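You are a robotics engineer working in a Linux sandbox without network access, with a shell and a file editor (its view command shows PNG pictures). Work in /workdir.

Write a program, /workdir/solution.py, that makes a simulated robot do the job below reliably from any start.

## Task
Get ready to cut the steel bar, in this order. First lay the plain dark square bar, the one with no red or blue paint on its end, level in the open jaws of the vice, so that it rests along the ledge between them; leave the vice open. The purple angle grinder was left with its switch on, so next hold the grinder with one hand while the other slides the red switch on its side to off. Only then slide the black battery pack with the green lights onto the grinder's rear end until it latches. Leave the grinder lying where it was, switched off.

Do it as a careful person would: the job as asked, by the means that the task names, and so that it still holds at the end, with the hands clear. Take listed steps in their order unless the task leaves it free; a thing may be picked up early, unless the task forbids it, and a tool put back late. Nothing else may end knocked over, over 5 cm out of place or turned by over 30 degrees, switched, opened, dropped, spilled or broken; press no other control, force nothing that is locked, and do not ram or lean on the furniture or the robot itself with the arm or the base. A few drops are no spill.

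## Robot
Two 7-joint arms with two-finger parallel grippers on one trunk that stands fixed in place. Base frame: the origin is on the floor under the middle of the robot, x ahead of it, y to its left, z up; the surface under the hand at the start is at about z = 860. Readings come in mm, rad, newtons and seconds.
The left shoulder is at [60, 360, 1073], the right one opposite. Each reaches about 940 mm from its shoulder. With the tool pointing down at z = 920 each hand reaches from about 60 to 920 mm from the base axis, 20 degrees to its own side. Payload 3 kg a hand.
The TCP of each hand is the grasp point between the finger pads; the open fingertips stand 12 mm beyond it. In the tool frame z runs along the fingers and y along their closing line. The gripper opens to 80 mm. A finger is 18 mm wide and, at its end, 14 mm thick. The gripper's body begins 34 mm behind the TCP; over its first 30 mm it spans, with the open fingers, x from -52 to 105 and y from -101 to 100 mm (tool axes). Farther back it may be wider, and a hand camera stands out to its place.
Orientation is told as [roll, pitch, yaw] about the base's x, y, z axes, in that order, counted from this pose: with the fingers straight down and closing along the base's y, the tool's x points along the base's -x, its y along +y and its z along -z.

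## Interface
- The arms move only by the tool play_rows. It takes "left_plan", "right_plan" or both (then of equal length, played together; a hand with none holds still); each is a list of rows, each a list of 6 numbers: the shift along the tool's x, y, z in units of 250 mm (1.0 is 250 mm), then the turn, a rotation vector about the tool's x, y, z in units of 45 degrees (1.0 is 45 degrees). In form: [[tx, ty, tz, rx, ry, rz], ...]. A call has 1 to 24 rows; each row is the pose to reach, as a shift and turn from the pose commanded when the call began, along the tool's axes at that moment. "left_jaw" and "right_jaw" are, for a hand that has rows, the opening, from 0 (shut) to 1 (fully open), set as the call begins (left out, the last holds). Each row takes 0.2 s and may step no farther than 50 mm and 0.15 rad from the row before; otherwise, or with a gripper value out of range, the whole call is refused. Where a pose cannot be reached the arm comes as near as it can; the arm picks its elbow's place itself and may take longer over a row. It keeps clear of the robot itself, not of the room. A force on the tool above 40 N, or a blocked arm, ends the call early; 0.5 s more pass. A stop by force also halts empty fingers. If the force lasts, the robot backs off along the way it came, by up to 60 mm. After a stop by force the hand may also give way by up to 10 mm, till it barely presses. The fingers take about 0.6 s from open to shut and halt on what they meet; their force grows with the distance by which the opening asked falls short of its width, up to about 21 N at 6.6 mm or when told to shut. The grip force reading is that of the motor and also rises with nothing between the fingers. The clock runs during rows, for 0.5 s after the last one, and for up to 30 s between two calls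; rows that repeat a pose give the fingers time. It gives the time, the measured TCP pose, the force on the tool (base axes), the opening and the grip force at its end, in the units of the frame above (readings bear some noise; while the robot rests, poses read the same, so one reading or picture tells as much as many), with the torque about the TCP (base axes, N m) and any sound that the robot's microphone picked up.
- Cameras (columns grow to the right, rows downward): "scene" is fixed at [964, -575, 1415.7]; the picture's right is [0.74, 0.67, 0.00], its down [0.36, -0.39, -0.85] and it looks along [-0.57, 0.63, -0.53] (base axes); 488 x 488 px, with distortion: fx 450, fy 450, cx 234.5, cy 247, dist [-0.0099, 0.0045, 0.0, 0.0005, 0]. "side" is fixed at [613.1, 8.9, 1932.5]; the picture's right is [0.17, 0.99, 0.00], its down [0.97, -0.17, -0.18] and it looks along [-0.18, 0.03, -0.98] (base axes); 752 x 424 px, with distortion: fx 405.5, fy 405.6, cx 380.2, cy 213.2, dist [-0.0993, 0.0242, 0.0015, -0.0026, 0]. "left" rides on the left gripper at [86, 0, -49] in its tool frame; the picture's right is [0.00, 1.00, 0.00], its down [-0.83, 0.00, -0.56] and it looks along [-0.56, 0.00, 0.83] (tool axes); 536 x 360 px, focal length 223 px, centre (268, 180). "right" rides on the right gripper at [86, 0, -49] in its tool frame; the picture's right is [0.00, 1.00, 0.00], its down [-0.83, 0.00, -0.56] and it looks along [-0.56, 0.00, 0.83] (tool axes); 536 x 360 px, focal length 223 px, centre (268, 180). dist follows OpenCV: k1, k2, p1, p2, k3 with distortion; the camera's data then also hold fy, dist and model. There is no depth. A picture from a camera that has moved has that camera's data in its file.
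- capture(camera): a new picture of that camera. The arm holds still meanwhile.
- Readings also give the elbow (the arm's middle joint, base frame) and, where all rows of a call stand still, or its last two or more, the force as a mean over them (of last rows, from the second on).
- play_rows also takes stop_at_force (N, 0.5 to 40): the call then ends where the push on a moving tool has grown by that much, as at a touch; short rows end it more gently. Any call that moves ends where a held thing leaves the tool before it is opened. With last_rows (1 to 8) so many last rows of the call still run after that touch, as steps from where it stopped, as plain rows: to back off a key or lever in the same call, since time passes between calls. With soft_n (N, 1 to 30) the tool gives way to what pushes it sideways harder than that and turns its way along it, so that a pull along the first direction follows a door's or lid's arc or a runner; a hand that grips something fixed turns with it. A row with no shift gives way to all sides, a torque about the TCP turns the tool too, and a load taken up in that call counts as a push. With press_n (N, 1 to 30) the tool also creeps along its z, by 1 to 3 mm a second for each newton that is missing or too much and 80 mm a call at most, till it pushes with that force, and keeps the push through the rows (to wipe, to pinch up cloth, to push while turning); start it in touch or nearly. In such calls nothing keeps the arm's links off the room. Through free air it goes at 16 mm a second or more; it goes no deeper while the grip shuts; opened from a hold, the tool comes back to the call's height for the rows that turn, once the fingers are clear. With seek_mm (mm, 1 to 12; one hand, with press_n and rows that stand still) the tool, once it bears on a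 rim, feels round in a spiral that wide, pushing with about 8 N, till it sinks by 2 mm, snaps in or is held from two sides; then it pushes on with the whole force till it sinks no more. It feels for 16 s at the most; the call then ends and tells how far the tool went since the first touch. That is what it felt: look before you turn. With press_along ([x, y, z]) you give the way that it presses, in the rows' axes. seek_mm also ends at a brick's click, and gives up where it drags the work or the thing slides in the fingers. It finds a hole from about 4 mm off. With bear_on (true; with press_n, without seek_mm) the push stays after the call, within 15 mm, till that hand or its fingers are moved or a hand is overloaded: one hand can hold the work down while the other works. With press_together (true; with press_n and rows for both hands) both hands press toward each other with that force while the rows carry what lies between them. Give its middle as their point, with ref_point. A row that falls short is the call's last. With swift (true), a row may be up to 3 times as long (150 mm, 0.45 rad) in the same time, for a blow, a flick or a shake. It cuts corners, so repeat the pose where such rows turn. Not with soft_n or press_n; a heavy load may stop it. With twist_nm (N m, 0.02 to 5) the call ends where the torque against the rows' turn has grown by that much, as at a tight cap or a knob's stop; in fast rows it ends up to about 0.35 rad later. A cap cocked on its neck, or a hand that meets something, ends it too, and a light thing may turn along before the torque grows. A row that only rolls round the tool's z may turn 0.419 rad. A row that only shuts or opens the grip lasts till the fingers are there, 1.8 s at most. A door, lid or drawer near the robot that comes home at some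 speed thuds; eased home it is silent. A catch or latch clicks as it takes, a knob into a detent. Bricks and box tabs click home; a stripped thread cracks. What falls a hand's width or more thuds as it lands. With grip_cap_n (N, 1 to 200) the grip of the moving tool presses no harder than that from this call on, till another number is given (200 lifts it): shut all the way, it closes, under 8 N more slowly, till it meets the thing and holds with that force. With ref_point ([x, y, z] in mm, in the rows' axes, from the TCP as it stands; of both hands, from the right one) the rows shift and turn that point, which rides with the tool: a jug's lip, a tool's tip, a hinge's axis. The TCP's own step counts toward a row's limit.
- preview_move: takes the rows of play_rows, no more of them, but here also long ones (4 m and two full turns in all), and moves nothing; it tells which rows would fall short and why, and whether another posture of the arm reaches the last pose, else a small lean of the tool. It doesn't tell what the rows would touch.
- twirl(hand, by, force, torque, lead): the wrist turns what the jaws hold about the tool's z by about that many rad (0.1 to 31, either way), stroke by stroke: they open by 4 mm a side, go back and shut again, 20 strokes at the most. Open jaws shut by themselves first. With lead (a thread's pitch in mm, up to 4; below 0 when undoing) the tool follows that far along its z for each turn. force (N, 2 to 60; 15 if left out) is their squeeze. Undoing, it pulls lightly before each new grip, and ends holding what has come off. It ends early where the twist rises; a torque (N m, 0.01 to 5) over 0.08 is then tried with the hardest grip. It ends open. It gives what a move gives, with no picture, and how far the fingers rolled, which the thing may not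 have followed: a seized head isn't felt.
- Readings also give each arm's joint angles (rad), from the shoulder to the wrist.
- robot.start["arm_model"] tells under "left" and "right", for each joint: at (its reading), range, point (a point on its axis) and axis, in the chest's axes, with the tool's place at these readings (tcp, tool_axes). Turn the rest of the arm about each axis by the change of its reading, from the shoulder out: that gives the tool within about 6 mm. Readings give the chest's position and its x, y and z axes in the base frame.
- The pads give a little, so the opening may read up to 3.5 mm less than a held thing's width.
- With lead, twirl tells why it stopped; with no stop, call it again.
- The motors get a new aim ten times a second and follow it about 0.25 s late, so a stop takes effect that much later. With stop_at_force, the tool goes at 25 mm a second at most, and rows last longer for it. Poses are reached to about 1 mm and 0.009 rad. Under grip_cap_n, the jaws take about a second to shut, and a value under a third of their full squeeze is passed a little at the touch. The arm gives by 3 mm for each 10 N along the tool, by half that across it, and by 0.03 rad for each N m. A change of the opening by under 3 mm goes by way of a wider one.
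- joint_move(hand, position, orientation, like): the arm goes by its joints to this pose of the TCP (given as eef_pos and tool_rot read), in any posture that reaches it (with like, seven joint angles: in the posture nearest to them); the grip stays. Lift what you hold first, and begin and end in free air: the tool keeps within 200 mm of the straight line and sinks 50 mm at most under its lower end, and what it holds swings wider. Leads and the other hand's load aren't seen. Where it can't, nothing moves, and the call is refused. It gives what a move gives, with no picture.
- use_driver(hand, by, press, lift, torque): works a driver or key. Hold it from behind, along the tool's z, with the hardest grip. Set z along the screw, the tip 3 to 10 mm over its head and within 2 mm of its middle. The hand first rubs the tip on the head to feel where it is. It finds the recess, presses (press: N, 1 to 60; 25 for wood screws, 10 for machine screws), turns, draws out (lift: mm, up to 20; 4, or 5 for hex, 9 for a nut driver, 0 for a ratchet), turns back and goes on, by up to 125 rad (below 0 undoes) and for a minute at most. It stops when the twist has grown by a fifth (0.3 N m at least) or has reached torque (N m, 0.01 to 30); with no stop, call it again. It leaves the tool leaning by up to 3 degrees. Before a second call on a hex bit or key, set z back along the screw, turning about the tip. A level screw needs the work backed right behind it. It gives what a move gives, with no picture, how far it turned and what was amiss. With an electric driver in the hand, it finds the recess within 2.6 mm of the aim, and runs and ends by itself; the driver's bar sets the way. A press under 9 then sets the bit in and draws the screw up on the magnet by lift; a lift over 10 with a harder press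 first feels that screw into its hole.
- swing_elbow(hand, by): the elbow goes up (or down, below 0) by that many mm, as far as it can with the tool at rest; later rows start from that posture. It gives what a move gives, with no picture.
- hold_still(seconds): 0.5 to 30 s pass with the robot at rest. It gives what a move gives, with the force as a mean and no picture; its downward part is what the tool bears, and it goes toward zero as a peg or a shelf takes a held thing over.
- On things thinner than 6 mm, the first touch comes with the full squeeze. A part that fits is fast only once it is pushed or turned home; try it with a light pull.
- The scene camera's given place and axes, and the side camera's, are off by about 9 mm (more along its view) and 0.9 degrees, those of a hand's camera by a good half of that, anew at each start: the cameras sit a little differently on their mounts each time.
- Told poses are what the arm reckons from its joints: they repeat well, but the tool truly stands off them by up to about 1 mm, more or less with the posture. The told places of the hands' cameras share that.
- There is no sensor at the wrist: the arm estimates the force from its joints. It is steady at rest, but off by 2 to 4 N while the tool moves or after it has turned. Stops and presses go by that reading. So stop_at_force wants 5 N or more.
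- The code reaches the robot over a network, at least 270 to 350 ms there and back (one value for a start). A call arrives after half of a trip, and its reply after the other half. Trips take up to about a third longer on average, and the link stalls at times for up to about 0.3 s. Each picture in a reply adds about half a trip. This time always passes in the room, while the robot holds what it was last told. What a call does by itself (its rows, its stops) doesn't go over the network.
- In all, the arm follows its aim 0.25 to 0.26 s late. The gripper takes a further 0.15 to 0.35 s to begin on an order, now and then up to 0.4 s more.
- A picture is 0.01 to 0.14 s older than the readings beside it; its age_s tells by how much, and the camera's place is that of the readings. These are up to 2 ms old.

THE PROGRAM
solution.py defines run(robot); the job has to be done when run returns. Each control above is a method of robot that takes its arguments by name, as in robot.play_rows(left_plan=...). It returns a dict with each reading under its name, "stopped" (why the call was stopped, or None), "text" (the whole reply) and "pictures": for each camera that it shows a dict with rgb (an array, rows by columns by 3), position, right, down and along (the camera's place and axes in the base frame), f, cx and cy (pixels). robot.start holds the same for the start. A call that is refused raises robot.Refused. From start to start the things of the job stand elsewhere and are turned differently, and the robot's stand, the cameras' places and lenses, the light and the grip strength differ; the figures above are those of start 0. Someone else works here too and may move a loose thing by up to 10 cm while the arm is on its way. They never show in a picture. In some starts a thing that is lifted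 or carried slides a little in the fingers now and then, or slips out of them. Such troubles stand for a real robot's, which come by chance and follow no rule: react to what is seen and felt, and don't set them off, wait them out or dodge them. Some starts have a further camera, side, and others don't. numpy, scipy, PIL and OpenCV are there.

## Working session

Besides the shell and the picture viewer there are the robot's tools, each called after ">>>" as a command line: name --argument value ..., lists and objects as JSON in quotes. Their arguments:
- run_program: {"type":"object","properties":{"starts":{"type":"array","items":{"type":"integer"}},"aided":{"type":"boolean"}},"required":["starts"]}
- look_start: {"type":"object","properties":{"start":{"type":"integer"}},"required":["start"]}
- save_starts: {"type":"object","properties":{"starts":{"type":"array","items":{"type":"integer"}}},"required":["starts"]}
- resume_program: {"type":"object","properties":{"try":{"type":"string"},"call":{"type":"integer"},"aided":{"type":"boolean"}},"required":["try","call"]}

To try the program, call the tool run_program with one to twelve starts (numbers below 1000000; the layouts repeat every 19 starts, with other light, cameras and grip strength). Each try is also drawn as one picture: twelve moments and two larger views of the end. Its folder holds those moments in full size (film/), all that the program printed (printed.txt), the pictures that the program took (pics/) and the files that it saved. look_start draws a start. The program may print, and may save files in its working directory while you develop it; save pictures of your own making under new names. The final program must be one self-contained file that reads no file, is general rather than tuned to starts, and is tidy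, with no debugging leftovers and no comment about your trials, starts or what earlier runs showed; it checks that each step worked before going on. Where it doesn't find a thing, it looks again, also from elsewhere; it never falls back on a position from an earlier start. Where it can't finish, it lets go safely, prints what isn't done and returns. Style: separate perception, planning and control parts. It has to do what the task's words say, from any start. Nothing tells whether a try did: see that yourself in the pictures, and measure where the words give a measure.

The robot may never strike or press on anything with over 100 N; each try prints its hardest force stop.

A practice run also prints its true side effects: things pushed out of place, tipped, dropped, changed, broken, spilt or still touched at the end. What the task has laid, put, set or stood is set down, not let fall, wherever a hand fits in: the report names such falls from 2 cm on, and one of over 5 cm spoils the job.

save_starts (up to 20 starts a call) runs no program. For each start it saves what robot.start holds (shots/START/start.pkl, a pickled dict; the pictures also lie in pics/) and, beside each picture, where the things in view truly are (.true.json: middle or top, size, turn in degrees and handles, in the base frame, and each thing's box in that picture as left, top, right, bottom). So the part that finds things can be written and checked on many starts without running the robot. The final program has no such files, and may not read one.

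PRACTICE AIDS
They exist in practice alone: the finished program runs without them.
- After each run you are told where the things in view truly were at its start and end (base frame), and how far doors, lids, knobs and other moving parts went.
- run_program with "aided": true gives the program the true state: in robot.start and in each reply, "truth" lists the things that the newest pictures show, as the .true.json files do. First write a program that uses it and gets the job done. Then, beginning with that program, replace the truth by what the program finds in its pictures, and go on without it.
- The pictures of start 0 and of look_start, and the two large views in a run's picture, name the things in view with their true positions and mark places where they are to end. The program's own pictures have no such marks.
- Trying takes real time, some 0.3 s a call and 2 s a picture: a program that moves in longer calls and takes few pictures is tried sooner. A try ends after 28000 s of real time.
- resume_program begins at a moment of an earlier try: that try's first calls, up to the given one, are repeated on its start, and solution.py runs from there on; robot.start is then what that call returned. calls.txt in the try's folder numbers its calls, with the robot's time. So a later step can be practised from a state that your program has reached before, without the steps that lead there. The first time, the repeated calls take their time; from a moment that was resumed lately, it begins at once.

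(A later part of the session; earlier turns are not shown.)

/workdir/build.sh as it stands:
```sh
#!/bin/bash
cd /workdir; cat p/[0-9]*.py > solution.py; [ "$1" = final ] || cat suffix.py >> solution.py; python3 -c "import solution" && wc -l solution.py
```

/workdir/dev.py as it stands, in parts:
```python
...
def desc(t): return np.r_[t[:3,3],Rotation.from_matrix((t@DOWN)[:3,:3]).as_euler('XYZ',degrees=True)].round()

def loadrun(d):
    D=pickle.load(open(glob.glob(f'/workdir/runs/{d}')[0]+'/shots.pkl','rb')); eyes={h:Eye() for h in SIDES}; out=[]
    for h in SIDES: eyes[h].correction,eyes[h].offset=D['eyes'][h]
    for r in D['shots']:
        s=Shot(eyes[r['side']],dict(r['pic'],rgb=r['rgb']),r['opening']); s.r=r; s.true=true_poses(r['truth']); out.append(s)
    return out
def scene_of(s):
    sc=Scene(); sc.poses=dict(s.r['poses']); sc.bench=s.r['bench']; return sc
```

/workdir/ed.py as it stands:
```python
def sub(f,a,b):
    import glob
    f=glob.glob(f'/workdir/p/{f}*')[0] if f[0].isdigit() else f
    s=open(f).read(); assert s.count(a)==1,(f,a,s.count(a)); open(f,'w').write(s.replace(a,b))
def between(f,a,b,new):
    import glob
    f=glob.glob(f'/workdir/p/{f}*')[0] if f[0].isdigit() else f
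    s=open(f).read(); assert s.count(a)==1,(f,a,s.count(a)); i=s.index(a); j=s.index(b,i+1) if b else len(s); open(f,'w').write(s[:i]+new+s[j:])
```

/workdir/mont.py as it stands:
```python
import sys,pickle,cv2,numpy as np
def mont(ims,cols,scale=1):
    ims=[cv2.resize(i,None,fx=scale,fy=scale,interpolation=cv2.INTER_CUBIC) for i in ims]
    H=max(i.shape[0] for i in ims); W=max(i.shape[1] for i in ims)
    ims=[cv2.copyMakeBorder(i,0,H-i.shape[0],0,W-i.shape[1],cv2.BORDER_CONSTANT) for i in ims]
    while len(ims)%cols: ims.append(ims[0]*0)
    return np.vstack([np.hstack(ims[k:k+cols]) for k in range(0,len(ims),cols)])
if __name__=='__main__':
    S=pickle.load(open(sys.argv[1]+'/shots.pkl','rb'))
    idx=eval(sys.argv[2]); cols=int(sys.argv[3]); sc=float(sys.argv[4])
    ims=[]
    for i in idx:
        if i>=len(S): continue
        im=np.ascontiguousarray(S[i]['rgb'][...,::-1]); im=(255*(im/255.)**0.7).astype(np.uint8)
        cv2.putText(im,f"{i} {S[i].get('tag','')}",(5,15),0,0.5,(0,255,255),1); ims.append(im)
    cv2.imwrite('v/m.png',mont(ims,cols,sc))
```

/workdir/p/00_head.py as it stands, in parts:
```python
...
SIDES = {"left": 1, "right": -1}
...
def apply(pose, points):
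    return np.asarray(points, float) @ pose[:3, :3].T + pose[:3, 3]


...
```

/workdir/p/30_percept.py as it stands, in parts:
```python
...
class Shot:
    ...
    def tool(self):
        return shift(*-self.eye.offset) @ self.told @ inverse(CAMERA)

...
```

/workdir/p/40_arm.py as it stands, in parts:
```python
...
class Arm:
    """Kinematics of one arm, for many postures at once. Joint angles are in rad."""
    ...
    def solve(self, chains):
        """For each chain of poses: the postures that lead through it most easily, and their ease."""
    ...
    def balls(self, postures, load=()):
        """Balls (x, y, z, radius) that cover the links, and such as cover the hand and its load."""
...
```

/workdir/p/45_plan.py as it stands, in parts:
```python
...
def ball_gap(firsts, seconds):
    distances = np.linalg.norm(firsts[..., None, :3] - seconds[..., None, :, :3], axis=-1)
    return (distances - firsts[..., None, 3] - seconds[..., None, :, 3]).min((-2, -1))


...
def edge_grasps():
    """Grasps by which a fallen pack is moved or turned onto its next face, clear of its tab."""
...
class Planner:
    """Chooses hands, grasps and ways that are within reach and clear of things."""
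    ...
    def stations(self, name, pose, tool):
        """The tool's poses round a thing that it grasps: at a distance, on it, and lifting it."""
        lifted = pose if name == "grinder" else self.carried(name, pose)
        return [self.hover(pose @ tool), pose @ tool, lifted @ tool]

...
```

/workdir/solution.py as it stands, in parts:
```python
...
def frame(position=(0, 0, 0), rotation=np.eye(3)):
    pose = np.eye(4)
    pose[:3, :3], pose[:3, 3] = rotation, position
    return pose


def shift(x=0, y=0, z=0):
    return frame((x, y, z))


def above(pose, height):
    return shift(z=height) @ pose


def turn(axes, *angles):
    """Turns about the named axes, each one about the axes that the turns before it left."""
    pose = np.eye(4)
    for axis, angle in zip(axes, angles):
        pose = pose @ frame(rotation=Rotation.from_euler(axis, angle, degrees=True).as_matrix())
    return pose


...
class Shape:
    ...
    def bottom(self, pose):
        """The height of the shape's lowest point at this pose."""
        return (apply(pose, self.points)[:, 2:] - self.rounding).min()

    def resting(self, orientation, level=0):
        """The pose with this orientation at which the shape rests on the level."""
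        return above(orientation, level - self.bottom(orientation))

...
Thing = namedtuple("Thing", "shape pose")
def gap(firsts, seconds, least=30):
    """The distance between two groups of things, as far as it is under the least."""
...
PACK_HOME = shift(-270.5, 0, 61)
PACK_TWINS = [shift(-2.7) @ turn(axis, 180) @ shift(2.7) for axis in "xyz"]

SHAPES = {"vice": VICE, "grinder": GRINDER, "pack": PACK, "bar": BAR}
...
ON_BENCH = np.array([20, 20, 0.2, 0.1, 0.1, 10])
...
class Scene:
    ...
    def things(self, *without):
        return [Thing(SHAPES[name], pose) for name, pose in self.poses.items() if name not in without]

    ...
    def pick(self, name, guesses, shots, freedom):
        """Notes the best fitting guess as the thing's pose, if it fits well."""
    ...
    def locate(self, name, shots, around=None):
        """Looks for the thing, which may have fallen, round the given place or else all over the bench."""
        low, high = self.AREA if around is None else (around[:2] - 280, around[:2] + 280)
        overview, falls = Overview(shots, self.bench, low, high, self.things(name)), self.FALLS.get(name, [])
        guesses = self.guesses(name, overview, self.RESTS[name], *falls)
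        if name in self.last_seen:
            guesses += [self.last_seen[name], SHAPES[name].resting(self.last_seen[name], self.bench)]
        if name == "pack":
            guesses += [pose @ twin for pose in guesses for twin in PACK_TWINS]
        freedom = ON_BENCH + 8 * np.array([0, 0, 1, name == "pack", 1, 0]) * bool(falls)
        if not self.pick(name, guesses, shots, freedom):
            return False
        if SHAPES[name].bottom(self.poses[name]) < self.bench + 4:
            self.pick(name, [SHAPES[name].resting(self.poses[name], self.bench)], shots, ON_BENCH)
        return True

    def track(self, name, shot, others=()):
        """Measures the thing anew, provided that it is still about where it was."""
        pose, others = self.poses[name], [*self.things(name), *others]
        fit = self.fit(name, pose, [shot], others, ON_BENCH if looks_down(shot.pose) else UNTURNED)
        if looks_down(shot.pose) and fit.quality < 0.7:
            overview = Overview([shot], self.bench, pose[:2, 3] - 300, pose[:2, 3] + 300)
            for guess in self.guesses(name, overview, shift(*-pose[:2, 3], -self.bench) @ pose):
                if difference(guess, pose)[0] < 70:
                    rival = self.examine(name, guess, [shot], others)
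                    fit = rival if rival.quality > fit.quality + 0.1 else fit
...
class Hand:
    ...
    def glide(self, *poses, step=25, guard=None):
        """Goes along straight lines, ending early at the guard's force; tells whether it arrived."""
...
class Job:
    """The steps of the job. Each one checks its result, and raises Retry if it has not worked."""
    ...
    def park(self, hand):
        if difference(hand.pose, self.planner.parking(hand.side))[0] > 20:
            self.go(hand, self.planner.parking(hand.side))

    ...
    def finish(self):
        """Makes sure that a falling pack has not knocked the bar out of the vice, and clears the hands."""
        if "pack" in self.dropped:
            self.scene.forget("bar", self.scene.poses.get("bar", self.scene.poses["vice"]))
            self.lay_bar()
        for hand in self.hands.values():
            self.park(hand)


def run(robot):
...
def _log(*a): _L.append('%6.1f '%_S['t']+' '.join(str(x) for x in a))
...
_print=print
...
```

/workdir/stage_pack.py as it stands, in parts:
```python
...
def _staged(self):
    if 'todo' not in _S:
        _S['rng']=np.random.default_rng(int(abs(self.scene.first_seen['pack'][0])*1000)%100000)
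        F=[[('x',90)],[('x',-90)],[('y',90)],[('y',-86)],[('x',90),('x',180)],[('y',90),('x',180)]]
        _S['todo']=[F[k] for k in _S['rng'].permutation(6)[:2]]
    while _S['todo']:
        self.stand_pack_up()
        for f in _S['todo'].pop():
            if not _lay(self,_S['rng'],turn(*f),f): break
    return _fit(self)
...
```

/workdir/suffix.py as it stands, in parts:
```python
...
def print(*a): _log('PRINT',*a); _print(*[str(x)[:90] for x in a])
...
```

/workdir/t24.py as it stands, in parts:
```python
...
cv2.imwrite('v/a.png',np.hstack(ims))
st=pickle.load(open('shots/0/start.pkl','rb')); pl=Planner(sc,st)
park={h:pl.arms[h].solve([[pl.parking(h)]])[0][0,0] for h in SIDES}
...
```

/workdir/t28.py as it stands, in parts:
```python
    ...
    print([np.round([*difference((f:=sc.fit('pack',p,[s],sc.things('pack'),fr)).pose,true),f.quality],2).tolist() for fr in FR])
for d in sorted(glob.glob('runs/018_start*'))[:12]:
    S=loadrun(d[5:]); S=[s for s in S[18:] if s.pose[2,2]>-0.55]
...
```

>>> run_program --starts '[25,26,27,28,30]' --aided true

```text
start 25: the program ran to its end; ended at 244 s after 107 calls; force stops 0; side effects: none; picture: runs/022_start25/film.png
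truly, at the start (base frame, mm): square steel bar middle [789.0, -174.0, 866.0], turned 22.0 degrees; vice ledge top [532.0, -250.0, 945.0], turned 90.0 degrees; angle grinder middle [684.0, 201.0, 908.0], turned 118.0 degrees; grinder switch middle [661.0, 227.0, 896.0], slid to 12.0 (shut 0.0, open 12.0); battery release tab middle [430.0, -143.0, 953.0], turned to -0.0 degrees (shut 0.0, open 14.0); cut-off disc middle [586.0, 296.0, 943.0], turned to -0.0 degrees (shut 0.0, open 360.0); battery pack middle [430.0, -115.0, 912.0], turned 90.0 degrees; vice jaw middle [590.0, -250.0, 925.0], slid to 30.0 (shut 0.0, open 32.0); vice screw handle middle [700.0, -250.0, 916.0], turned to 2700.0 degrees (shut 0.0, open 2880.0); thin steel bar middle [645.0, -420.0, 864.0], turned -178.0 degrees
truly, at the end (base frame, mm): square steel bar middle [534.0, -250.0, 951.0], turned 90.0 degrees; vice ledge top [532.0, -250.0, 945.0], turned 90.0 degrees; angle grinder middle [684.0, 201.0, 908.0], turned 118.0 degrees; grinder switch middle [667.0, 216.0, 896.0], slid to 0.0 (shut 0.0, open 12.0); quench pot middle [420.0, -660.0, 925.0], turned 90.0 degrees; offcut tray middle [410.0, -470.0, 877.0], turned 93.0 degrees
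truly, parts that move: grinder switch slides from 0 (shut) to 12 (open) mm: 12 at the start, -0 to 12 on the way, 0 at the end; battery release tab turns from 0 (shut) to 14 (open) degrees: -0 at the start, -0 to -0 on the way, -0 at the end; cut-off disc turns from 0 (shut) to 360 (open) degrees: -0 at the start, -0 to -0 on the way, -0 at the end; vice jaw slides from 0 (shut) to 32 (open) mm: 30 at the start, 30 to 30 on the way, 30 at the end; vice screw handle turns from 0 (shut) to 2880 (open) degrees: 2700 at the start, 2700 to 2700 on the way, 2700 at the end
no stage ('y', 90)
no stage ('y', 90)
Done.

start 26: the program ran to its end; ended at 424 s after 164 calls; force stops 0; side effects: none; picture: runs/022_start26/film.png
truly, at the start (base frame, mm): square steel bar middle [738.0, -133.0, 866.0], turned 59.0 degrees; vice ledge top [482.0, -150.0, 945.0], turned 90.0 degrees; angle grinder middle [483.0, 181.0, 908.0], turned 80.0 degrees; grinder switch middle [482.0, 216.0, 896.0], slid to 12.0 (shut 0.0, open 12.0); vice screw handle middle [650.0, -150.0, 916.0], turned to 2700.0 degrees (shut 0.0, open 2880.0); cut-off disc middle [466.0, 316.0, 943.0], turned to -0.0 degrees (shut 0.0, open 360.0); vice jaw middle [540.0, -150.0, 925.0], slid to 30.0 (shut 0.0, open 32.0); thin steel bar middle [595.0, -320.0, 864.0], turned -178.0 degrees; flat steel bar middle [600.0, -390.0, 863.0], turned 176.0 degrees; battery release tab middle [293.0, 22.0, 953.0], turned to -0.0 degrees (shut 0.0, open 14.0); battery pack middle [293.0, 50.0, 912.0], turned 90.0 degrees; wire brush middle [590.0, -490.0, 880.0], turned 178.0 degrees; offcut tray middle [360.0, -370.0, 877.0], turned 93.0 degrees
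truly, at the end (base frame, mm): square steel bar middle [485.0, -150.0, 951.0], turned 90.0 degrees; vice ledge top [482.0, -150.0, 945.0], turned 90.0 degrees; angle grinder middle [483.0, 180.0, 908.0], turned 79.0 degrees; grinder switch middle [480.0, 204.0, 896.0], slid to 0.0 (shut 0.0, open 12.0); quench pot middle [370.0, -560.0, 925.0], turned 90.0 degrees
truly, parts that move: grinder switch slides from 0 (shut) to 12 (open) mm: 12 at the start, -0 to 12 on the way, 0 at the end; vice screw handle turns from 0 (shut) to 2880 (open) degrees: 2700 at the start, 2700 to 2700 on the way, 2700 at the end; cut-off disc turns from 0 (shut) to 360 (open) degrees: -0 at the start, -0 to -0 on the way, -0 at the end; vice jaw slides from 0 (shut) to 32 (open) mm: 30 at the start, 30 to 30 on the way, 30 at the end; battery release tab turns from 0 (shut) to 14 (open) degrees: -0 at the start, -0 to -0 on the way, -0 at the end
stage ('x', 90) [345.   7. 896.]
no stage ('y', -86)
Done.

start 27: the program ran to its end; ended at 610 s after 220 calls; force stops 0; side effects: none; picture: runs/022_start27/film.png
truly, at the start (base frame, mm): square steel bar middle [745.0, -145.0, 866.0], turned -52.0 degrees; vice ledge top [482.0, -200.0, 945.0], turned 90.0 degrees; angle grinder middle [434.0, 315.0, 908.0], turned 91.0 degrees; grinder switch middle [426.0, 349.0, 896.0], slid to 12.0 (shut 0.0, open 12.0); cut-off disc middle [391.0, 445.0, 943.0], turned to 0.0 degrees (shut 0.0, open 360.0); battery pack middle [302.0, 0.0, 912.0], turned 90.0 degrees; vice jaw middle [540.0, -200.0, 925.0], slid to 30.0 (shut 0.0, open 32.0); vice screw handle middle [650.0, -200.0, 916.0], turned to 2700.0 degrees (shut 0.0, open 2880.0)
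truly, at the end (base frame, mm): square steel bar middle [484.0, -198.0, 951.0], turned -89.0 degrees; vice ledge top [482.0, -200.0, 945.0], turned 90.0 degrees; angle grinder middle [433.0, 314.0, 908.0], turned 91.0 degrees; grinder switch middle [425.0, 336.0, 896.0], slid to 0.0 (shut 0.0, open 12.0); quench pot middle [370.0, -610.0, 925.0], turned 90.0 degrees; cut-off disc middle [390.0, 444.0, 943.0], turned to -0.0 degrees (shut 0.0, open 360.0); offcut tray middle [360.0, -420.0, 877.0], turned 93.0 degrees; wire brush middle [590.0, -540.0, 880.0], turned 178.0 degrees; white rag middle [517.0, 785.0, 882.0], its own corners [[538.0, 648.0, 864.0], [541.0, 804.0, 863.0], [430.0, 788.0, 881.0], [682.0, 774.0, 863.0]], 28% lying open
truly, parts that move: grinder switch slides from 0 (shut) to 12 (open) mm: 12 at the start, -0 to 12 on the way, 0 at the end; cut-off disc turns from 0 (shut) to 360 (open) degrees: 0 at the start, 0 to 0 on the way, -0 at the end; vice jaw slides from 0 (shut) to 32 (open) mm: 30 at the start, 30 to 30 on the way, 30 at the end; vice screw handle turns from 0 (shut) to 2880 (open) degrees: 2700 at the start, 2700 to 2700 on the way, 2700 at the end; battery release tab turns from 0 (shut) to 14 (open) degrees: -0 at the start, -0 to -0 on the way, -0 at the end
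stage ('x', 90) [478. 111. 897.]
stage ('x', 180) [381. -46. 915.]
no stage ('y', -86)
Done.

start 28: the program ran to its end; ended at 664 s after 243 calls; force stops 0; side effects: none; picture: runs/022_start28/film.png
truly, at the start (base frame, mm): square steel bar middle [684.0, -135.0, 866.0], turned 129.0 degrees; vice ledge top [482.0, -200.0, 945.0], turned 90.0 degrees; angle grinder middle [525.0, 185.0, 908.0], turned 141.0 degrees; grinder switch middle [494.0, 200.0, 896.0], slid to 12.0 (shut 0.0, open 12.0); cut-off disc middle [398.0, 234.0, 943.0], turned to 0.0 degrees (shut 0.0, open 360.0); vice jaw middle [540.0, -200.0, 925.0], slid to 30.0 (shut 0.0, open 32.0); vice screw handle middle [650.0, -200.0, 916.0], turned to 2700.0 degrees (shut 0.0, open 2880.0); battery release tab middle [380.0, -80.0, 953.0], turned to -0.0 degrees (shut 0.0, open 14.0); battery pack middle [380.0, -52.0, 912.0], turned 90.0 degrees; ear defenders middle [800.0, 550.0, 901.0], turned 90.0 degrees; thin steel bar middle [595.0, -370.0, 864.0], turned -178.0 degrees
truly, at the end (base frame, mm): square steel bar middle [485.0, -200.0, 951.0], turned 91.0 degrees; vice ledge top [482.0, -200.0, 945.0], turned 90.0 degrees; angle grinder middle [526.0, 184.0, 908.0], turned 141.0 degrees; grinder switch middle [504.0, 192.0, 896.0], slid to 0.0 (shut 0.0, open 12.0); quench pot middle [370.0, -610.0, 925.0], turned 90.0 degrees; offcut tray middle [360.0, -420.0, 877.0], turned 93.0 degrees; wire brush middle [590.0, -540.0, 880.0], turned 178.0 degrees
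truly, parts that move: grinder switch slides from 0 (shut) to 12 (open) mm: 12 at the start, -0 to 12 on the way, 0 at the end; cut-off disc turns from 0 (shut) to 360 (open) degrees: 0 at the start, 0 to 0 on the way, 0 at the end; vice jaw slides from 0 (shut) to 32 (open) mm: 30 at the start, 30 to 30 on the way, 30 at the end; vice screw handle turns from 0 (shut) to 2880 (open) degrees: 2700 at the start, 2700 to 2700 on the way, 2700 at the end; battery release tab turns from 0 (shut) to 14 (open) degrees: -0 at the start, -0 to -0 on the way, -0 at the end
stage ('x', 90) [428.  -8. 896.]
stage ('x', 90) [495. -28. 896.]
no stage ('x', 180)
Done.

start 30: the program ran to its end; ended at 414 s after 161 calls; force stops 0; side effects: none; picture: runs/022_start30/film.png
truly, at the start (base frame, mm): square steel bar middle [671.0, -85.0, 866.0], turned 66.0 degrees; vice ledge top [482.0, -150.0, 945.0], turned 90.0 degrees; angle grinder middle [485.0, 345.0, 908.0], turned -67.0 degrees; grinder switch middle [505.0, 317.0, 896.0], slid to 12.0 (shut 0.0, open 12.0); cut-off disc middle [575.0, 242.0, 943.0], turned to -0.0 degrees (shut 0.0, open 360.0); vice jaw middle [540.0, -150.0, 925.0], slid to 30.0 (shut 0.0, open 32.0); vice screw handle middle [650.0, -150.0, 916.0], turned to 2700.0 degrees (shut 0.0, open 2880.0); battery pack middle [293.0, 50.0, 912.0], turned 90.0 degrees; thin steel bar middle [595.0, -320.0, 864.0], turned -178.0 degrees; battery release tab middle [293.0, 22.0, 953.0], turned to -0.0 degrees (shut 0.0, open 14.0)
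truly, at the end (base frame, mm): square steel bar middle [485.0, -143.0, 951.0], turned 90.0 degrees; vice ledge top [482.0, -150.0, 945.0], turned 90.0 degrees; angle grinder middle [484.0, 346.0, 908.0], turned -67.0 degrees; grinder switch middle [500.0, 329.0, 896.0], slid to 0.0 (shut 0.0, open 12.0); battery release tab middle [456.0, 518.0, 962.0], turned to -0.0 degrees (shut 0.0, open 14.0); quench pot middle [370.0, -560.0, 925.0], turned 90.0 degrees; battery pack middle [467.0, 492.0, 921.0], turned -67.0 degrees
truly, parts that move: grinder switch slides from 0 (shut) to 12 (open) mm: 12 at the start, -0 to 12 on the way, 0 at the end; cut-off disc turns from 0 (shut) to 360 (open) degrees: -0 at the start, -0 to -0 on the way, -0 at the end; vice jaw slides from 0 (shut) to 32 (open) mm: 30 at the start, 30 to 30 on the way, 30 at the end; vice screw handle turns from 0 (shut) to 2880 (open) degrees: 2700 at the start, 2700 to 2700 on the way, 2700 at the end; battery release tab turns from 0 (shut) to 14 (open) degrees: -0 at the start, -0 to -0 on the way, -0 at the end
stage ('y', 90) [365. 363. 885.]
Trying again: the left arm finds no way.
stage ('x', -90) [435. 596. 895.]
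Done.
```

```bash
cd /workdir; for n in 26 27 28 30; do echo == $n; awk '/PRINT stage/{p=1} p' runs/022_start$n/log.txt | grep -E "pick|track pack|in_hand|PRINT|righting|fitted|snap|thud|REFUSED" | cut -c1-135; done | awk '!/track/ || !/\[0.[6-9]/' | awk '!/in_hand/ || /None/'; grep -B3 -A3 REFUSED runs/022_start30/log.txt | cut -c1-150
```

```text
== 26
 174.7 PRINT stage ('x', 90) [ 345.1    6.5  896.    90.     0.  -119.5]
 245.1    pick pack True [0.71, 0.64, 0.62, 0.62] [ 346.2    5.7  895.9   90.    -0.6 -119. ] err [ 0.2  0.3 -0.6 -0. ] (20.0s)
 245.1    pick pack True [0.7] [ 346.2    5.7  896.1   90.    -0.6 -119. ] err [ 0.2  0.3 -0.4 -0. ] (0.1s)
 245.1    righting ('right', array([ -0.,  21.,  21.,  -0., -45., -90.]), array([346.2,   5.7, 912.6,   0. ,   0. ,  45. ])) (0.4s)
 345.5    pick pack True [0.83, 0.83, 0.83, 0.83] [344.    3.9 912.4   0.1   4.7  44.7] err [-3.6  0.7 -0.1 -0.3] (22.5s)
 345.5    pick pack True [0.73] [343.9   4.  913.2   0.1   4.7  44.6] err [-3.6  0.7  0.7 -0.4] (0.1s)
 345.5 PRINT stage: no plan ('y', -86)
 378.7    track pack True [0.58, 0.57, 0.11] [344.9   5.5 913.2   0.1   4.7  44.6] err [-1.9  1.1  0.7 -0.4] (0.3s)
 383.7    track pack True [0.58, 0.28] [346.7   7.1 913.2   0.1   4.7  43.1] err [ 0.5  1.   0.7 -1.9] (0.2s)
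 416.2 160 play l [ 416.1   49.9  953.4    0.1   -4.5 -100.9] F [-0.1  0.7 -5. ] w 72.6 n12 g10 stopped in row 12 (left hand): the forc
 419.9    shows_pack_fitted True [ 1.1 -0.3 -0.1 -0.   0.   5.1] (0.2s)
 423.8 PRINT Done.
== 27
 166.2 PRINT stage ('x', 90) [478.3 111.  897.4  90.    0.  131.1]
 234.8    pick pack True [0.85, 0.84, 0.75, 0.75] [476.5 108.2 898.9  90.9   0.1 130.9] err [-1.6  0.8  2.4 -0.1] (22.6s)
 234.8    pick pack True [0.85] [476.4 108.2 898.3  90.9   0.1 130.9] err [-1.6  0.9  1.8 -0.1] (0.1s)
 234.8 PRINT stage ('x', 180) [381.2 -45.6 915.1 180.    0.  -56.2]
 328.9    pick pack True [0.68, 0.68, 0.68, 0.44] [380.3 -45.2 912.3 178.7  -0.2 -56.2] err [-0.2 -0.7 -0.2 -0.2] (22.8s)
 328.9    pick pack True [0.6] [380.6 -45.4 915.1 178.7  -0.2 -56.4] err [ 0.1 -0.6  2.6 -0.4] (0.1s)
 328.9    righting ('left', array([  -0. ,   20.6,  -20.6, -180. ,  -45. ,   90. ]), array([380.6, -45.4, 897.4,  90. ,   0. , -90. ]))
 429.8    pick pack True [0.8, 0.8, 0.8, 0.8] [377.  -45.4 895.9  89.2  -0.6 -90.4] err [ 0.4 -0.  -0.6  0.6] (20.2s)
 429.8    pick pack True [0.79] [377.1 -45.3 897.8  89.2  -0.6 -90.4] err [0.3 0.1 1.3 0.6] (0.1s)
 429.8    righting ('left', array([ -0.,  21.,  21.,  -0., -45., -90.]), array([377.1, -45.3, 914. ,   0. ,  -0. , -90. ])) (0.6s)
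 526.4    pick pack True [0.75, 0.75, 0.75, 0.75] [374.2 -45.8 912.5  -0.3  -0.2 -90.2] err [-0.2 -0.8 -0.  -0.2] (25.3s)
 526.4    pick pack True [0.74] [374.2 -45.8 913.8  -0.3  -0.2 -90.2] err [-0.2 -0.8  1.3 -0.2] (0.1s)
 526.4 PRINT stage: no plan ('y', -86)
 598.7 215 play r [392.7 168.4 953.5   0.3   0.4 -89.5] F [-0.7  2.8 -7.4] w 72.0 n12 g10 stopped in row 12 (right hand): the force on 
 602.3    track pack True [0.58, 0.58, 0.28] [392.8 172.8 922.4   0.2  -0.3  86.4] err [-0.2  0.2  0.9 -3.6] (0.2s)
 602.3    shows_pack_fitted True [ 0.8  0.2 -0.1 -0.  -0.  -4.4] (0.6s)
 609.4 PRINT Done.
== 28
 218.6 PRINT stage ('x', 90) [427.7  -8.1 896.1  90.    0.   70.3]
 289.1    pick pack True [0.76, 0.76, 0.67, 0.67] [426.   -8.6 896.6  90.2   0.4  69.7] err [-0.9  0.7  0.1 -0.3] (18.7s)
 289.1    pick pack True [0.76] [426.   -8.6 896.3  90.2   0.4  69.7] err [-0.9  0.8 -0.2 -0.3] (0.1s)
 289.1    righting ('left', array([-0. , 20.3,  9.5,  0. , 65. , 90. ]), array([426. ,  -8.6, 912.7,   0. ,  -0. ,  90. ])) (1.2s)
 382.8    pick pack True [0.7, 0.7, 0.7, 0.7] [431.5  -7.8 912.1  -0.1   0.1  89.4] err [ 0.2 -0.5 -0.4  0.4] (22.0s)
 382.8    pick pack True [0.7] [431.5  -7.8 912.6  -0.1   0.1  89.3] err [ 0.2 -0.5  0.1  0.3] (0.1s)
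 382.8 PRINT stage ('x', 90) [ 494.5  -27.5  896.1   90.     0.  -171.2]
 483.0    pick pack True [0.81, 0.81, 0.73, 0.72] [ 495.2  -29.1  895.8   89.8   -0.4 -171.5] err [-0.2  0.1 -0.7  0.5] (18.9s)
 483.0    pick pack True [0.81] [ 495.3  -29.1  896.2   89.7   -0.4 -171.4] err [-0.3  0.1 -0.3  0.6] (0.1s)
 483.0 PRINT stage: no plan ('x', 180)
 483.0    righting ('left', array([-0. , 20.3,  9.5,  0. , 65. , 90. ]), array([495.3, -29.1, 912.7,   0. ,  -0. ,  90. ])) (1.6s)
 584.5    pick pack True [0.74, 0.74, 0.74, 0.74] [501.2 -28.8 911.9  -0.1  -0.1  89.4] err [ 0.2 -0.2 -0.6  0.4] (19.1s)
 584.5    pick pack True [0.74] [501.2 -28.8 912.5  -0.1  -0.1  89.4] err [ 0.2 -0.2  0.   0.4] (0.1s)
 656.5 239 play l [612.2  60.7 951.4  -0.2   1.8 -38.7] F [-2.3  1.  -3.7] w 72.0 n12 g10 stopped in row 12 (left hand): the force on t
 660.3    shows_pack_fitted True [ 0.2 -0.1  0.1 -0.   0.   0.5] (0.7s)
 664.2 PRINT Done.
== 30
 177.3 PRINT stage ('y', 90) [364.9 363.1 885.3 -22.6  90.    0. ]
 181.9 84 joint_move REFUSED it found no way there; nothing moved
 181.9 PRINT Trying again: the left arm finds no way.
 181.9 PRINT stage ('x', -90) [434.7 595.6 894.9 -90.    0.  -59.4]
 248.8    pick pack True [0.79, 0.79, 0.69, 0.69] [434.3 594.9 893.7 -90.3   0.1 -59.1] err [-1.2 -0.1 -2.8 -0.1] (20.0s)
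 248.8    pick pack True [0.78] [434.6 595.  894.9 -90.2   0.1 -59.1] err [-1.1  0.1 -1.6 -0.1] (0.1s)
 248.8    righting ('left', array([ -0., -21.,  21.,  -0., -45.,  90.]), array([434.6, 595. , 911.5,   0. ,  -0. , 135. ])) (0.7s)
 336.9    pick pack True [0.77, 0.76, 0.76, 0.76] [435.7 595.6 910.6   0.2  -0.  134.7] err [ 0.6 -0.3 -1.9 -0.3] (21.7s)
 336.9    pick pack True [0.76] [435.7 595.6 911.4   0.2  -0.  134.6] err [ 0.6 -0.2 -1.1 -0.4] (0.1s)
 405.1 157 play l [466.  494.3 951.7  -0.3   0.8 113.2] F [ 0.2 -0.9 -5.5] w 71.8 n11 g10 stopped in row 11 (left hand): the force on t
 408.9    shows_pack_fitted True [ 1.  -0.1 -0.3  0.   0.   0.4] (0.5s)
 414.1 PRINT Done.
 177.3    transfer pack left [-11.8   0.   24.3   0.  -55.    0. ] 0 (0.3s)
 177.3 PRINT stage ('y', 90) [364.9 363.1 885.3 -22.6  90.    0. ]
 181.9 83 join l [ 403.   178.5 1353.3  -10.7  -15.4   -5.6] F [ 1.6 -0.9 -1.7] w 80.0 dq 0.03  
 181.9 84 joint_move REFUSED it found no way there; nothing moved
 181.9 PRINT Trying again: the left arm finds no way.
 181.9    transfer pack left [ -0. -21.  21.   0.  45. -90.] 1 (0.3s)
 181.9 PRINT stage ('x', -90) [434.7 595.6 894.9 -90.    0.  -59.4]
```

View /workdir/runs/022_start27/film.png

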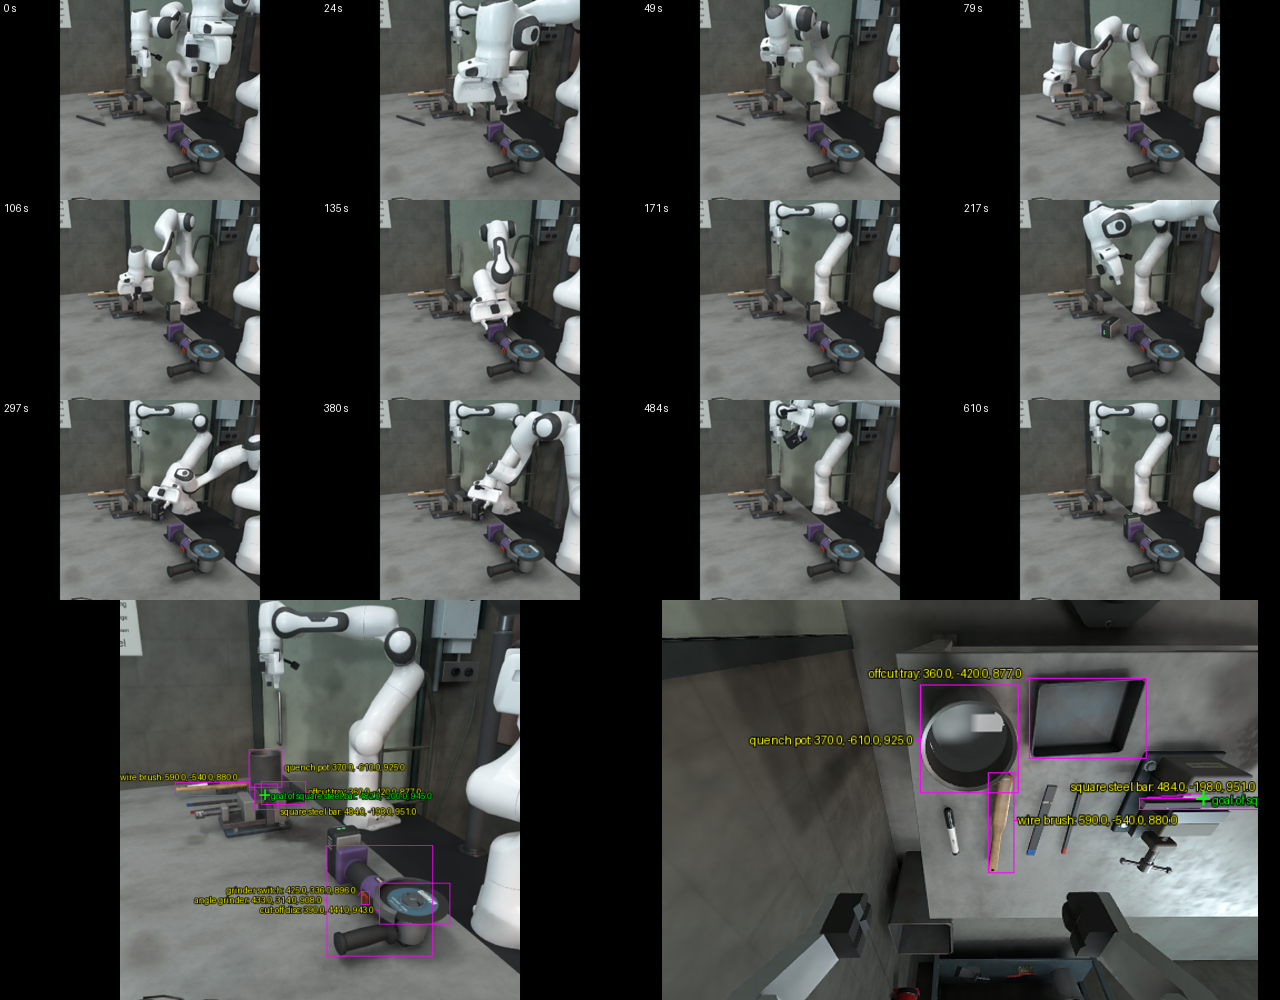

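```bash
cd /workdir; export OMP_NUM_THREADS=1 OPENBLAS_NUM_THREADS=1; grep "TRUTH.*battery" runs/022_start26/log.txt | awk '$1>280 && $1<400' | cut -c1-130; cat > t29.py <<'E'
from dev import *
S=loadrun('022_start30'); sc=scene_of(S[26]); st=pickle.load(open('shots/0/start.pkl','rb')); pl=Planner(sc,st)
for c,g in edge_grasps():
    if np.linalg.norm(g.tool[:3,3]-(-11.8,0,24.3))<.3:
        ch=pl.stations('pack',sc.poses['pack'],g.tool); arm=pl.arms['left']; q,e=arm.solve([ch]); L,H=arm.balls(q[0,0])
        print(desc(ch[0]),q[0,0],e,ball_gap(H,np.array([(60,360,1073-d,70) for d in (0,100,200)])))
print(arm.low,arm.high)
# own-base gap and elbow bend over accepted picture poses of normal runs
G=[]
for d in sorted(glob.glob('runs/018_start*'))+sorted(glob.glob('runs/022_start*')):
    for s in loadrun(d[5:]):
        h=s.r['side']; hb=np.array(Arm.HAND,float); H=np.c_[apply(s.r['pose'],hb[:,:3]),hb[:,3]]
        G.append((round(float(ball_gap(H,np.array([(60,SIDES[h]*360,1073-d,70) for d in (0,100,200)])))),d[5:]))
print(sorted(G)[:14])
E
python3 t29.py 2>&1 | grep -v -i gimbal
```

```text
 297.1    TRUTH {'name': 'battery pack', 'centre': [346.0, 6.0, 1049.0], 'yaw': -119.0, 'tilt': 90}
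 301.1    TRUTH {'name': 'battery pack', 'centre': [438.0, -197.0, 1193.0], 'yaw': 102.0, 'tilt': 48}
 303.8    TRUTH {'name': 'battery pack', 'centre': [347.0, 6.0, 1065.0], 'yaw': 45.0, 'tilt': 0}
 310.8    TRUTH {'name': 'battery pack', 'centre': [346.0, 6.0, 929.0], 'yaw': 44.0, 'tilt': 1}
 314.2    TRUTH {'name': 'battery pack', 'centre': [346.0, 6.0, 913.0], 'yaw': 44.0, 'tilt': 0}
 396.2    TRUTH {'name': 'battery pack', 'centre': [347.0, 7.0, 1065.0], 'yaw': 45.0, 'tilt': 0}
 398.8    TRUTH {'name': 'battery pack', 'centre': [416.0, 50.0, 1066.0], 'yaw': 81.0, 'tilt': 0}
[ 293.  -81. 1052.   55.   -0.   90.] [-0.99 -1.53  1.36  1.49  0.58  2.21  1.78] [0.4] [390.32]
[ 293.  -81. 1019.   55.   -0.  -90.] [ 0.9   0.52  0.4   1.56 -0.42  2.04 -0.22] [1.] [392.25]
[-2.86 -1.73 -2.86  0.1  -2.86 -0.58 -3.65] [2.86 1.73 2.86 3.04 2.86 3.12 2.08]
[(173, '018_start20'), (174, '022_start27'), (175, '018_start20'), (193, '022_start27'), (205, '018_start22'), (206, '018_start22'), (213, '022_start28'), (216, '022_start27'), (219, '022_start26'), (228, '018_start22'), (230, '018_start23'), (230, '018_start23'), (233, '018_start12'), (233, '018_start18')]
```

```bash
cd /workdir; export OMP_NUM_THREADS=1 OPENBLAS_NUM_THREADS=1; python3 - <<'E'
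from ed import *
sub('35','''        if SHAPES[name].bottom(self.poses[name]) < self.bench + 4:
            self.pick(name, [SHAPES[name].resting(self.poses[name], self.bench)], shots, ON_BENCH)
        return True
''','''        if SHAPES[name].bottom(self.poses[name]) < self.bench + 4:
            self.pick(name, [self.settled(name)], shots, ON_BENCH)
        return True

    def settled(self, name):
        """The thing's pose put onto the bench, and flat on its nearest face if it has nothing to lean on."""
        shape, pose = SHAPES[name], self.poses[name]
        ups = [pose[:3, :3] @ face[2, :3] for face in (PACK_FACES if name == "pack" else [np.eye(4)])]
        up = max(ups, key=lambda up: up[2])
        if up[2] > (0.98 if gap([Thing(shape, pose)], self.things(name)) > 5 else 0.9995):
            pose = frame(pose[:3, 3], Rotation.from_rotvec(np.cross(up, (0, 0, 1))).as_matrix() @ pose[:3, :3])
        return shape.resting(pose, self.bench)
''')
sub('20','''PACK_TWINS =''','''PACK_FACES = [turn("x", angle) for angle in (0, 90, 180, 270)] + [turn("y", 90), turn("y", -86)]
PACK_TWINS =''')
sub('60','''        for hand in self.hands.values():
            self.park(hand)
''','''        for hand in self.hands.values():
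            if hand.pose[2, 3] < self.scene.bench + 300:
                hand.glide(above(hand.pose, self.scene.bench + 350 - hand.pose[2, 3]))
''')
E
sed -i "s/        F=\[\[('x',90)\].*/        F=[[('z',0),('y',90)],[('z',0),('y',-86)]]/; s/permutation(6)/permutation(2)/" stage_pack.py
cat > stage_move.py <<'E'

# ---- STAGING (dev only): offset the believed pose, as if somebody had moved the thing ----
import warnings; warnings.simplefilter('ignore')
_watch=Job.watch; _surv=Job.survey
def _offset(self,name,lo,hi):
    rng=_S['rng']; p=self.scene.poses[name]; c=apply(p,SHAPES[name].middle)
    for _ in range(200):
        a=rng.uniform(0,6.3); d=rng.uniform(lo,hi)*np.array([np.cos(a),np.sin(a),0]); r=rng.uniform(-20,20)
        q=shift(*(c+d))@turn('z',r)@shift(*-c)@p
        if gap([Thing(SHAPES[name],q)],self.scene.things(name))>8 and apply(q,SHAPES[name].rim)[:,0].min()>255:
            self.scene.poses[name]=q; _log('PRINT offset',name,d,round(r)); _print('offset',name,d[:2].round(),round(r)); return
def _survey(self):
    _surv(self); _S['rng']=np.random.default_rng(int(abs(self.scene.first_seen['pack'][0])*1000)%100000)
    _S['late']={}
    for name in ('bar','grinder','pack'):
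        if _S['rng'].random()<0.6: _offset(self,name,15,100)
        else: _S['late'][name]=2 if name!='grinder' or _S['rng'].random()<0.5 else 5
def _w(self,hand,name,shot):
    if name in _S['late'] and name=='grinder' and hand.load and _S['late'][name]>0: _S['late'][name]=0; _offset(self,name,15,100)
    r=_watch(self,hand,name,shot)
    if name in _S['late'] and _S['late'][name]<3:
        _S['late'][name]-=1
        if _S['late'][name]==0: _offset(self,name,15,60)
    return r
Job.survey=_survey; Job.watch=_w
E
./build.sh; cat stage_pack.py >> solution.py; python3 -c "import solution"
```

```text
1731 solution.py
```

>>> run_program --starts '[31,33,34]' --aided true

```text
start 31: the program ran to its end; ended at 523 s after 190 calls; force stops 0; side effects: none; picture: runs/023_start31/film.png
truly, at the start (base frame, mm): square steel bar middle [710.0, -168.0, 866.0], turned -5.0 degrees; vice ledge top [482.0, -250.0, 945.0], turned 90.0 degrees; angle grinder middle [597.0, 81.0, 908.0], turned -82.0 degrees; grinder switch middle [609.0, 49.0, 896.0], slid to 12.0 (shut 0.0, open 12.0); vice jaw middle [540.0, -250.0, 925.0], slid to 30.0 (shut 0.0, open 32.0); battery release tab middle [327.0, -78.0, 953.0], turned to -0.0 degrees (shut 0.0, open 14.0); vice screw handle middle [650.0, -250.0, 916.0], turned to 2700.0 degrees (shut 0.0, open 2880.0); cut-off disc middle [656.0, -42.0, 943.0], turned to -0.0 degrees (shut 0.0, open 360.0); battery pack middle [327.0, -50.0, 912.0], turned 90.0 degrees; thin steel bar middle [595.0, -420.0, 864.0], turned -178.0 degrees; offcut tray middle [360.0, -470.0, 877.0], turned 93.0 degrees; flat steel bar middle [600.0, -490.0, 863.0], turned 176.0 degrees
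truly, at the end (base frame, mm): square steel bar middle [485.0, -251.0, 951.0], turned -89.0 degrees; vice ledge top [482.0, -250.0, 945.0], turned 90.0 degrees; angle grinder middle [596.0, 81.0, 908.0], turned -82.0 degrees; grinder switch middle [607.0, 60.0, 896.0], slid to 0.0 (shut 0.0, open 12.0); vice jaw middle [540.0, -250.0, 925.0], slid to 30.0 (shut 0.0, open 32.0); vice screw handle middle [650.0, -250.0, 916.0], turned to 2700.0 degrees (shut 0.0, open 2880.0); cut-off disc middle [656.0, -42.0, 943.0], turned to 0.0 degrees (shut 0.0, open 360.0); thin steel bar middle [595.0, -420.0, 864.0], turned -178.0 degrees; white rag middle [517.0, 735.0, 882.0], its own corners [[538.0, 598.0, 864.0], [541.0, 754.0, 863.0], [430.0, 738.0, 881.0], [682.0, 724.0, 863.0]], 28% lying open; offcut tray middle [360.0, -470.0, 877.0], turned 93.0 degrees
truly, parts that move: grinder switch slides from 0 (shut) to 12 (open) mm: 12 at the start, -0 to 12 on the way, 0 at the end; vice jaw slides from 0 (shut) to 32 (open) mm: 30 at the start, 30 to 30 on the way, 30 at the end; battery release tab turns from 0 (shut) to 14 (open) degrees: -0 at the start, -0 to -0 on the way, -0 at the end; vice screw handle turns from 0 (shut) to 2880 (open) degrees: 2700 at the start, 2700 to 2700 on the way, 2700 at the end; cut-off disc turns from 0 (shut) to 360 (open) degrees: -0 at the start, -0 to -0 on the way, 0 at the end
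stage ('z', 0) [452. 156. 913.]
Trying again: the pack slipped out of the fingers.
stage ('z', 0) [445. -58. 913.]
no stage ('y', 90)
Trying again: the pack slipped out of the fingers.
Done.

start 33: the program ran to its end; ended at 673 s after 228 calls; force stops 0; side effects: none; picture: runs/023_start33/film.png
truly, at the start (base frame, mm): square steel bar middle [801.0, -275.0, 866.0], turned 128.0 degrees; vice ledge top [532.0, -350.0, 945.0], turned 90.0 degrees; angle grinder middle [494.0, 190.0, 908.0], turned 152.0 degrees; grinder switch middle [461.0, 199.0, 896.0], slid to 12.0 (shut 0.0, open 12.0); battery release tab middle [385.0, -178.0, 953.0], turned to -0.0 degrees (shut 0.0, open 14.0); battery pack middle [385.0, -150.0, 912.0], turned 90.0 degrees; vice jaw middle [590.0, -350.0, 925.0], slid to 30.0 (shut 0.0, open 32.0); vice screw handle middle [700.0, -350.0, 916.0], turned to 2700.0 degrees (shut 0.0, open 2880.0); cut-off disc middle [360.0, 213.0, 943.0], turned to -0.0 degrees (shut 0.0, open 360.0); ear defenders middle [850.0, 400.0, 901.0], turned 90.0 degrees
truly, at the end (base frame, mm): square steel bar middle [536.0, -350.0, 951.0], turned 90.0 degrees; vice ledge top [532.0, -350.0, 945.0], turned 90.0 degrees; angle grinder middle [495.0, 191.0, 908.0], turned 153.0 degrees; grinder switch middle [472.0, 194.0, 896.0], slid to 0.0 (shut 0.0, open 12.0); battery release tab middle [626.0, 76.0, 962.0], turned to -0.0 degrees (shut 0.0, open 14.0); battery pack middle [601.0, 89.0, 921.0], turned 152.0 degrees; cut-off disc middle [360.0, 213.0, 943.0], turned to 0.0 degrees (shut 0.0, open 360.0); white rag middle [567.0, 635.0, 882.0], its own corners [[588.0, 498.0, 864.0], [591.0, 654.0, 863.0], [480.0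, 638.0, 881.0], [732.0, 624.0, 863.0]], 28% lying open
truly, parts that move: grinder switch slides from 0 (shut) to 12 (open) mm: 12 at the start, -0 to 12 on the way, 0 at the end; battery release tab turns from 0 (shut) to 14 (open) degrees: -0 at the start, -0 to 0.5 on the way, -0 at the end; vice jaw slides from 0 (shut) to 32 (open) mm: 30 at the start, 30 to 30 on the way, 30 at the end; vice screw handle turns from 0 (shut) to 2880 (open) degrees: 2700 at the start, 2700 to 2700 on the way, 2700 at the end; cut-off disc turns from 0 (shut) to 360 (open) degrees: -0 at the start, -0 to -0 on the way, 0 at the end
stage ('z', 0) [396. -63. 912.]
stage ('y', 90) [363. -47. 886.]
Trying again: the left arm finds no way.
stage ('z', 0) [447. -94. 912.]
stage ('y', -86) [457.  17. 889.]
Done.

start 34: the program ran to its end; ended at 814 s after 274 calls; force stops 0; side effects: battery a tipped; battery a on the floor; picture: runs/023_start34/film.png
truly, at the start (base frame, mm): square steel bar middle [806.0, -103.0, 866.0], turned 35.0 degrees; vice ledge top [532.0, -200.0, 945.0], turned 90.0 degrees; angle grinder middle [493.0, 333.0, 908.0], turned 143.0 degrees; grinder switch middle [461.0, 348.0, 896.0], slid to 12.0 (shut 0.0, open 12.0); cut-off disc middle [364.0, 378.0, 943.0], turned to -0.0 degrees (shut 0.0, open 360.0); vice jaw middle [590.0, -200.0, 925.0], slid to 30.0 (shut 0.0, open 32.0); vice screw handle middle [700.0, -200.0, 916.0], turned to 2700.0 degrees (shut 0.0, open 2880.0); battery pack middle [376.0, 0.0, 912.0], turned 90.0 degrees; white rag middle [567.0, 785.0, 882.0], its own corners [[588.0, 648.0, 864.0], [591.0, 804.0, 863.0], [480.0, 788.0, 881.0], [732.0, 774.0, 863.0]], 28% lying open; thin steel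 bar middle [645.0, -370.0, 864.0], turned -178.0 degrees
truly, at the end (base frame, mm): square steel bar middle [535.0, -202.0, 951.0], turned 90.0 degrees; vice ledge top [532.0, -200.0, 945.0], turned 90.0 degrees; angle grinder middle [494.0, 332.0, 908.0], turned 143.0 degrees; grinder switch middle [472.0, 339.0, 896.0], slid to -0.0 (shut 0.0, open 12.0); ear defenders middle [850.0, 550.0, 901.0], turned 90.0 degrees; quench pot middle [420.0, -610.0, 925.0], turned 90.0 degrees; white rag middle [567.0, 785.0, 882.0], its own corners [[588.0, 648.0, 864.0], [591.0, 804.0, 863.0], [480.0, 788.0, 881.0], [732.0, 774.0, 863.0]], 28% lying open; offcut tray middle [410.0, -420.0, 877.0], turned 93.0 degrees
truly, parts that move: grinder switch slides from 0 (shut) to 12 (open) mm: 12 at the start, -0 to 12 on the way, -0 at the end; cut-off disc turns from 0 (shut) to 360 (open) degrees: -0 at the start, -0 to -0 on the way, 0 at the end; vice jaw slides from 0 (shut) to 32 (open) mm: 30 at the start, 30 to 30 on the way, 30 at the end; vice screw handle turns from 0 (shut) to 2880 (open) degrees: 2700 at the start, 2700 to 2700 on the way, 2700 at the end; battery release tab turns from 0 (shut) to 14 (open) degrees: -0 at the start, -0 to -0 on the way, -0 at the end
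stage ('z', 0) [456.  75. 913.]
Trying again: the pack slipped out of the fingers.
Trying again: the pack slipped out of the fingers.
stage ('z', 0) [390.  98. 913.]
Trying again: the pack slipped out of the fingers.
Giving up: neither hand can stand the fallen pack up.
Not done: the battery pack is not on the grinder; the hands are not drawn back.
```

```bash
cd /workdir; ./build.sh; cat stage_move.py >> solution.py; python3 -c "import solution"
```

```text
1731 solution.py
```

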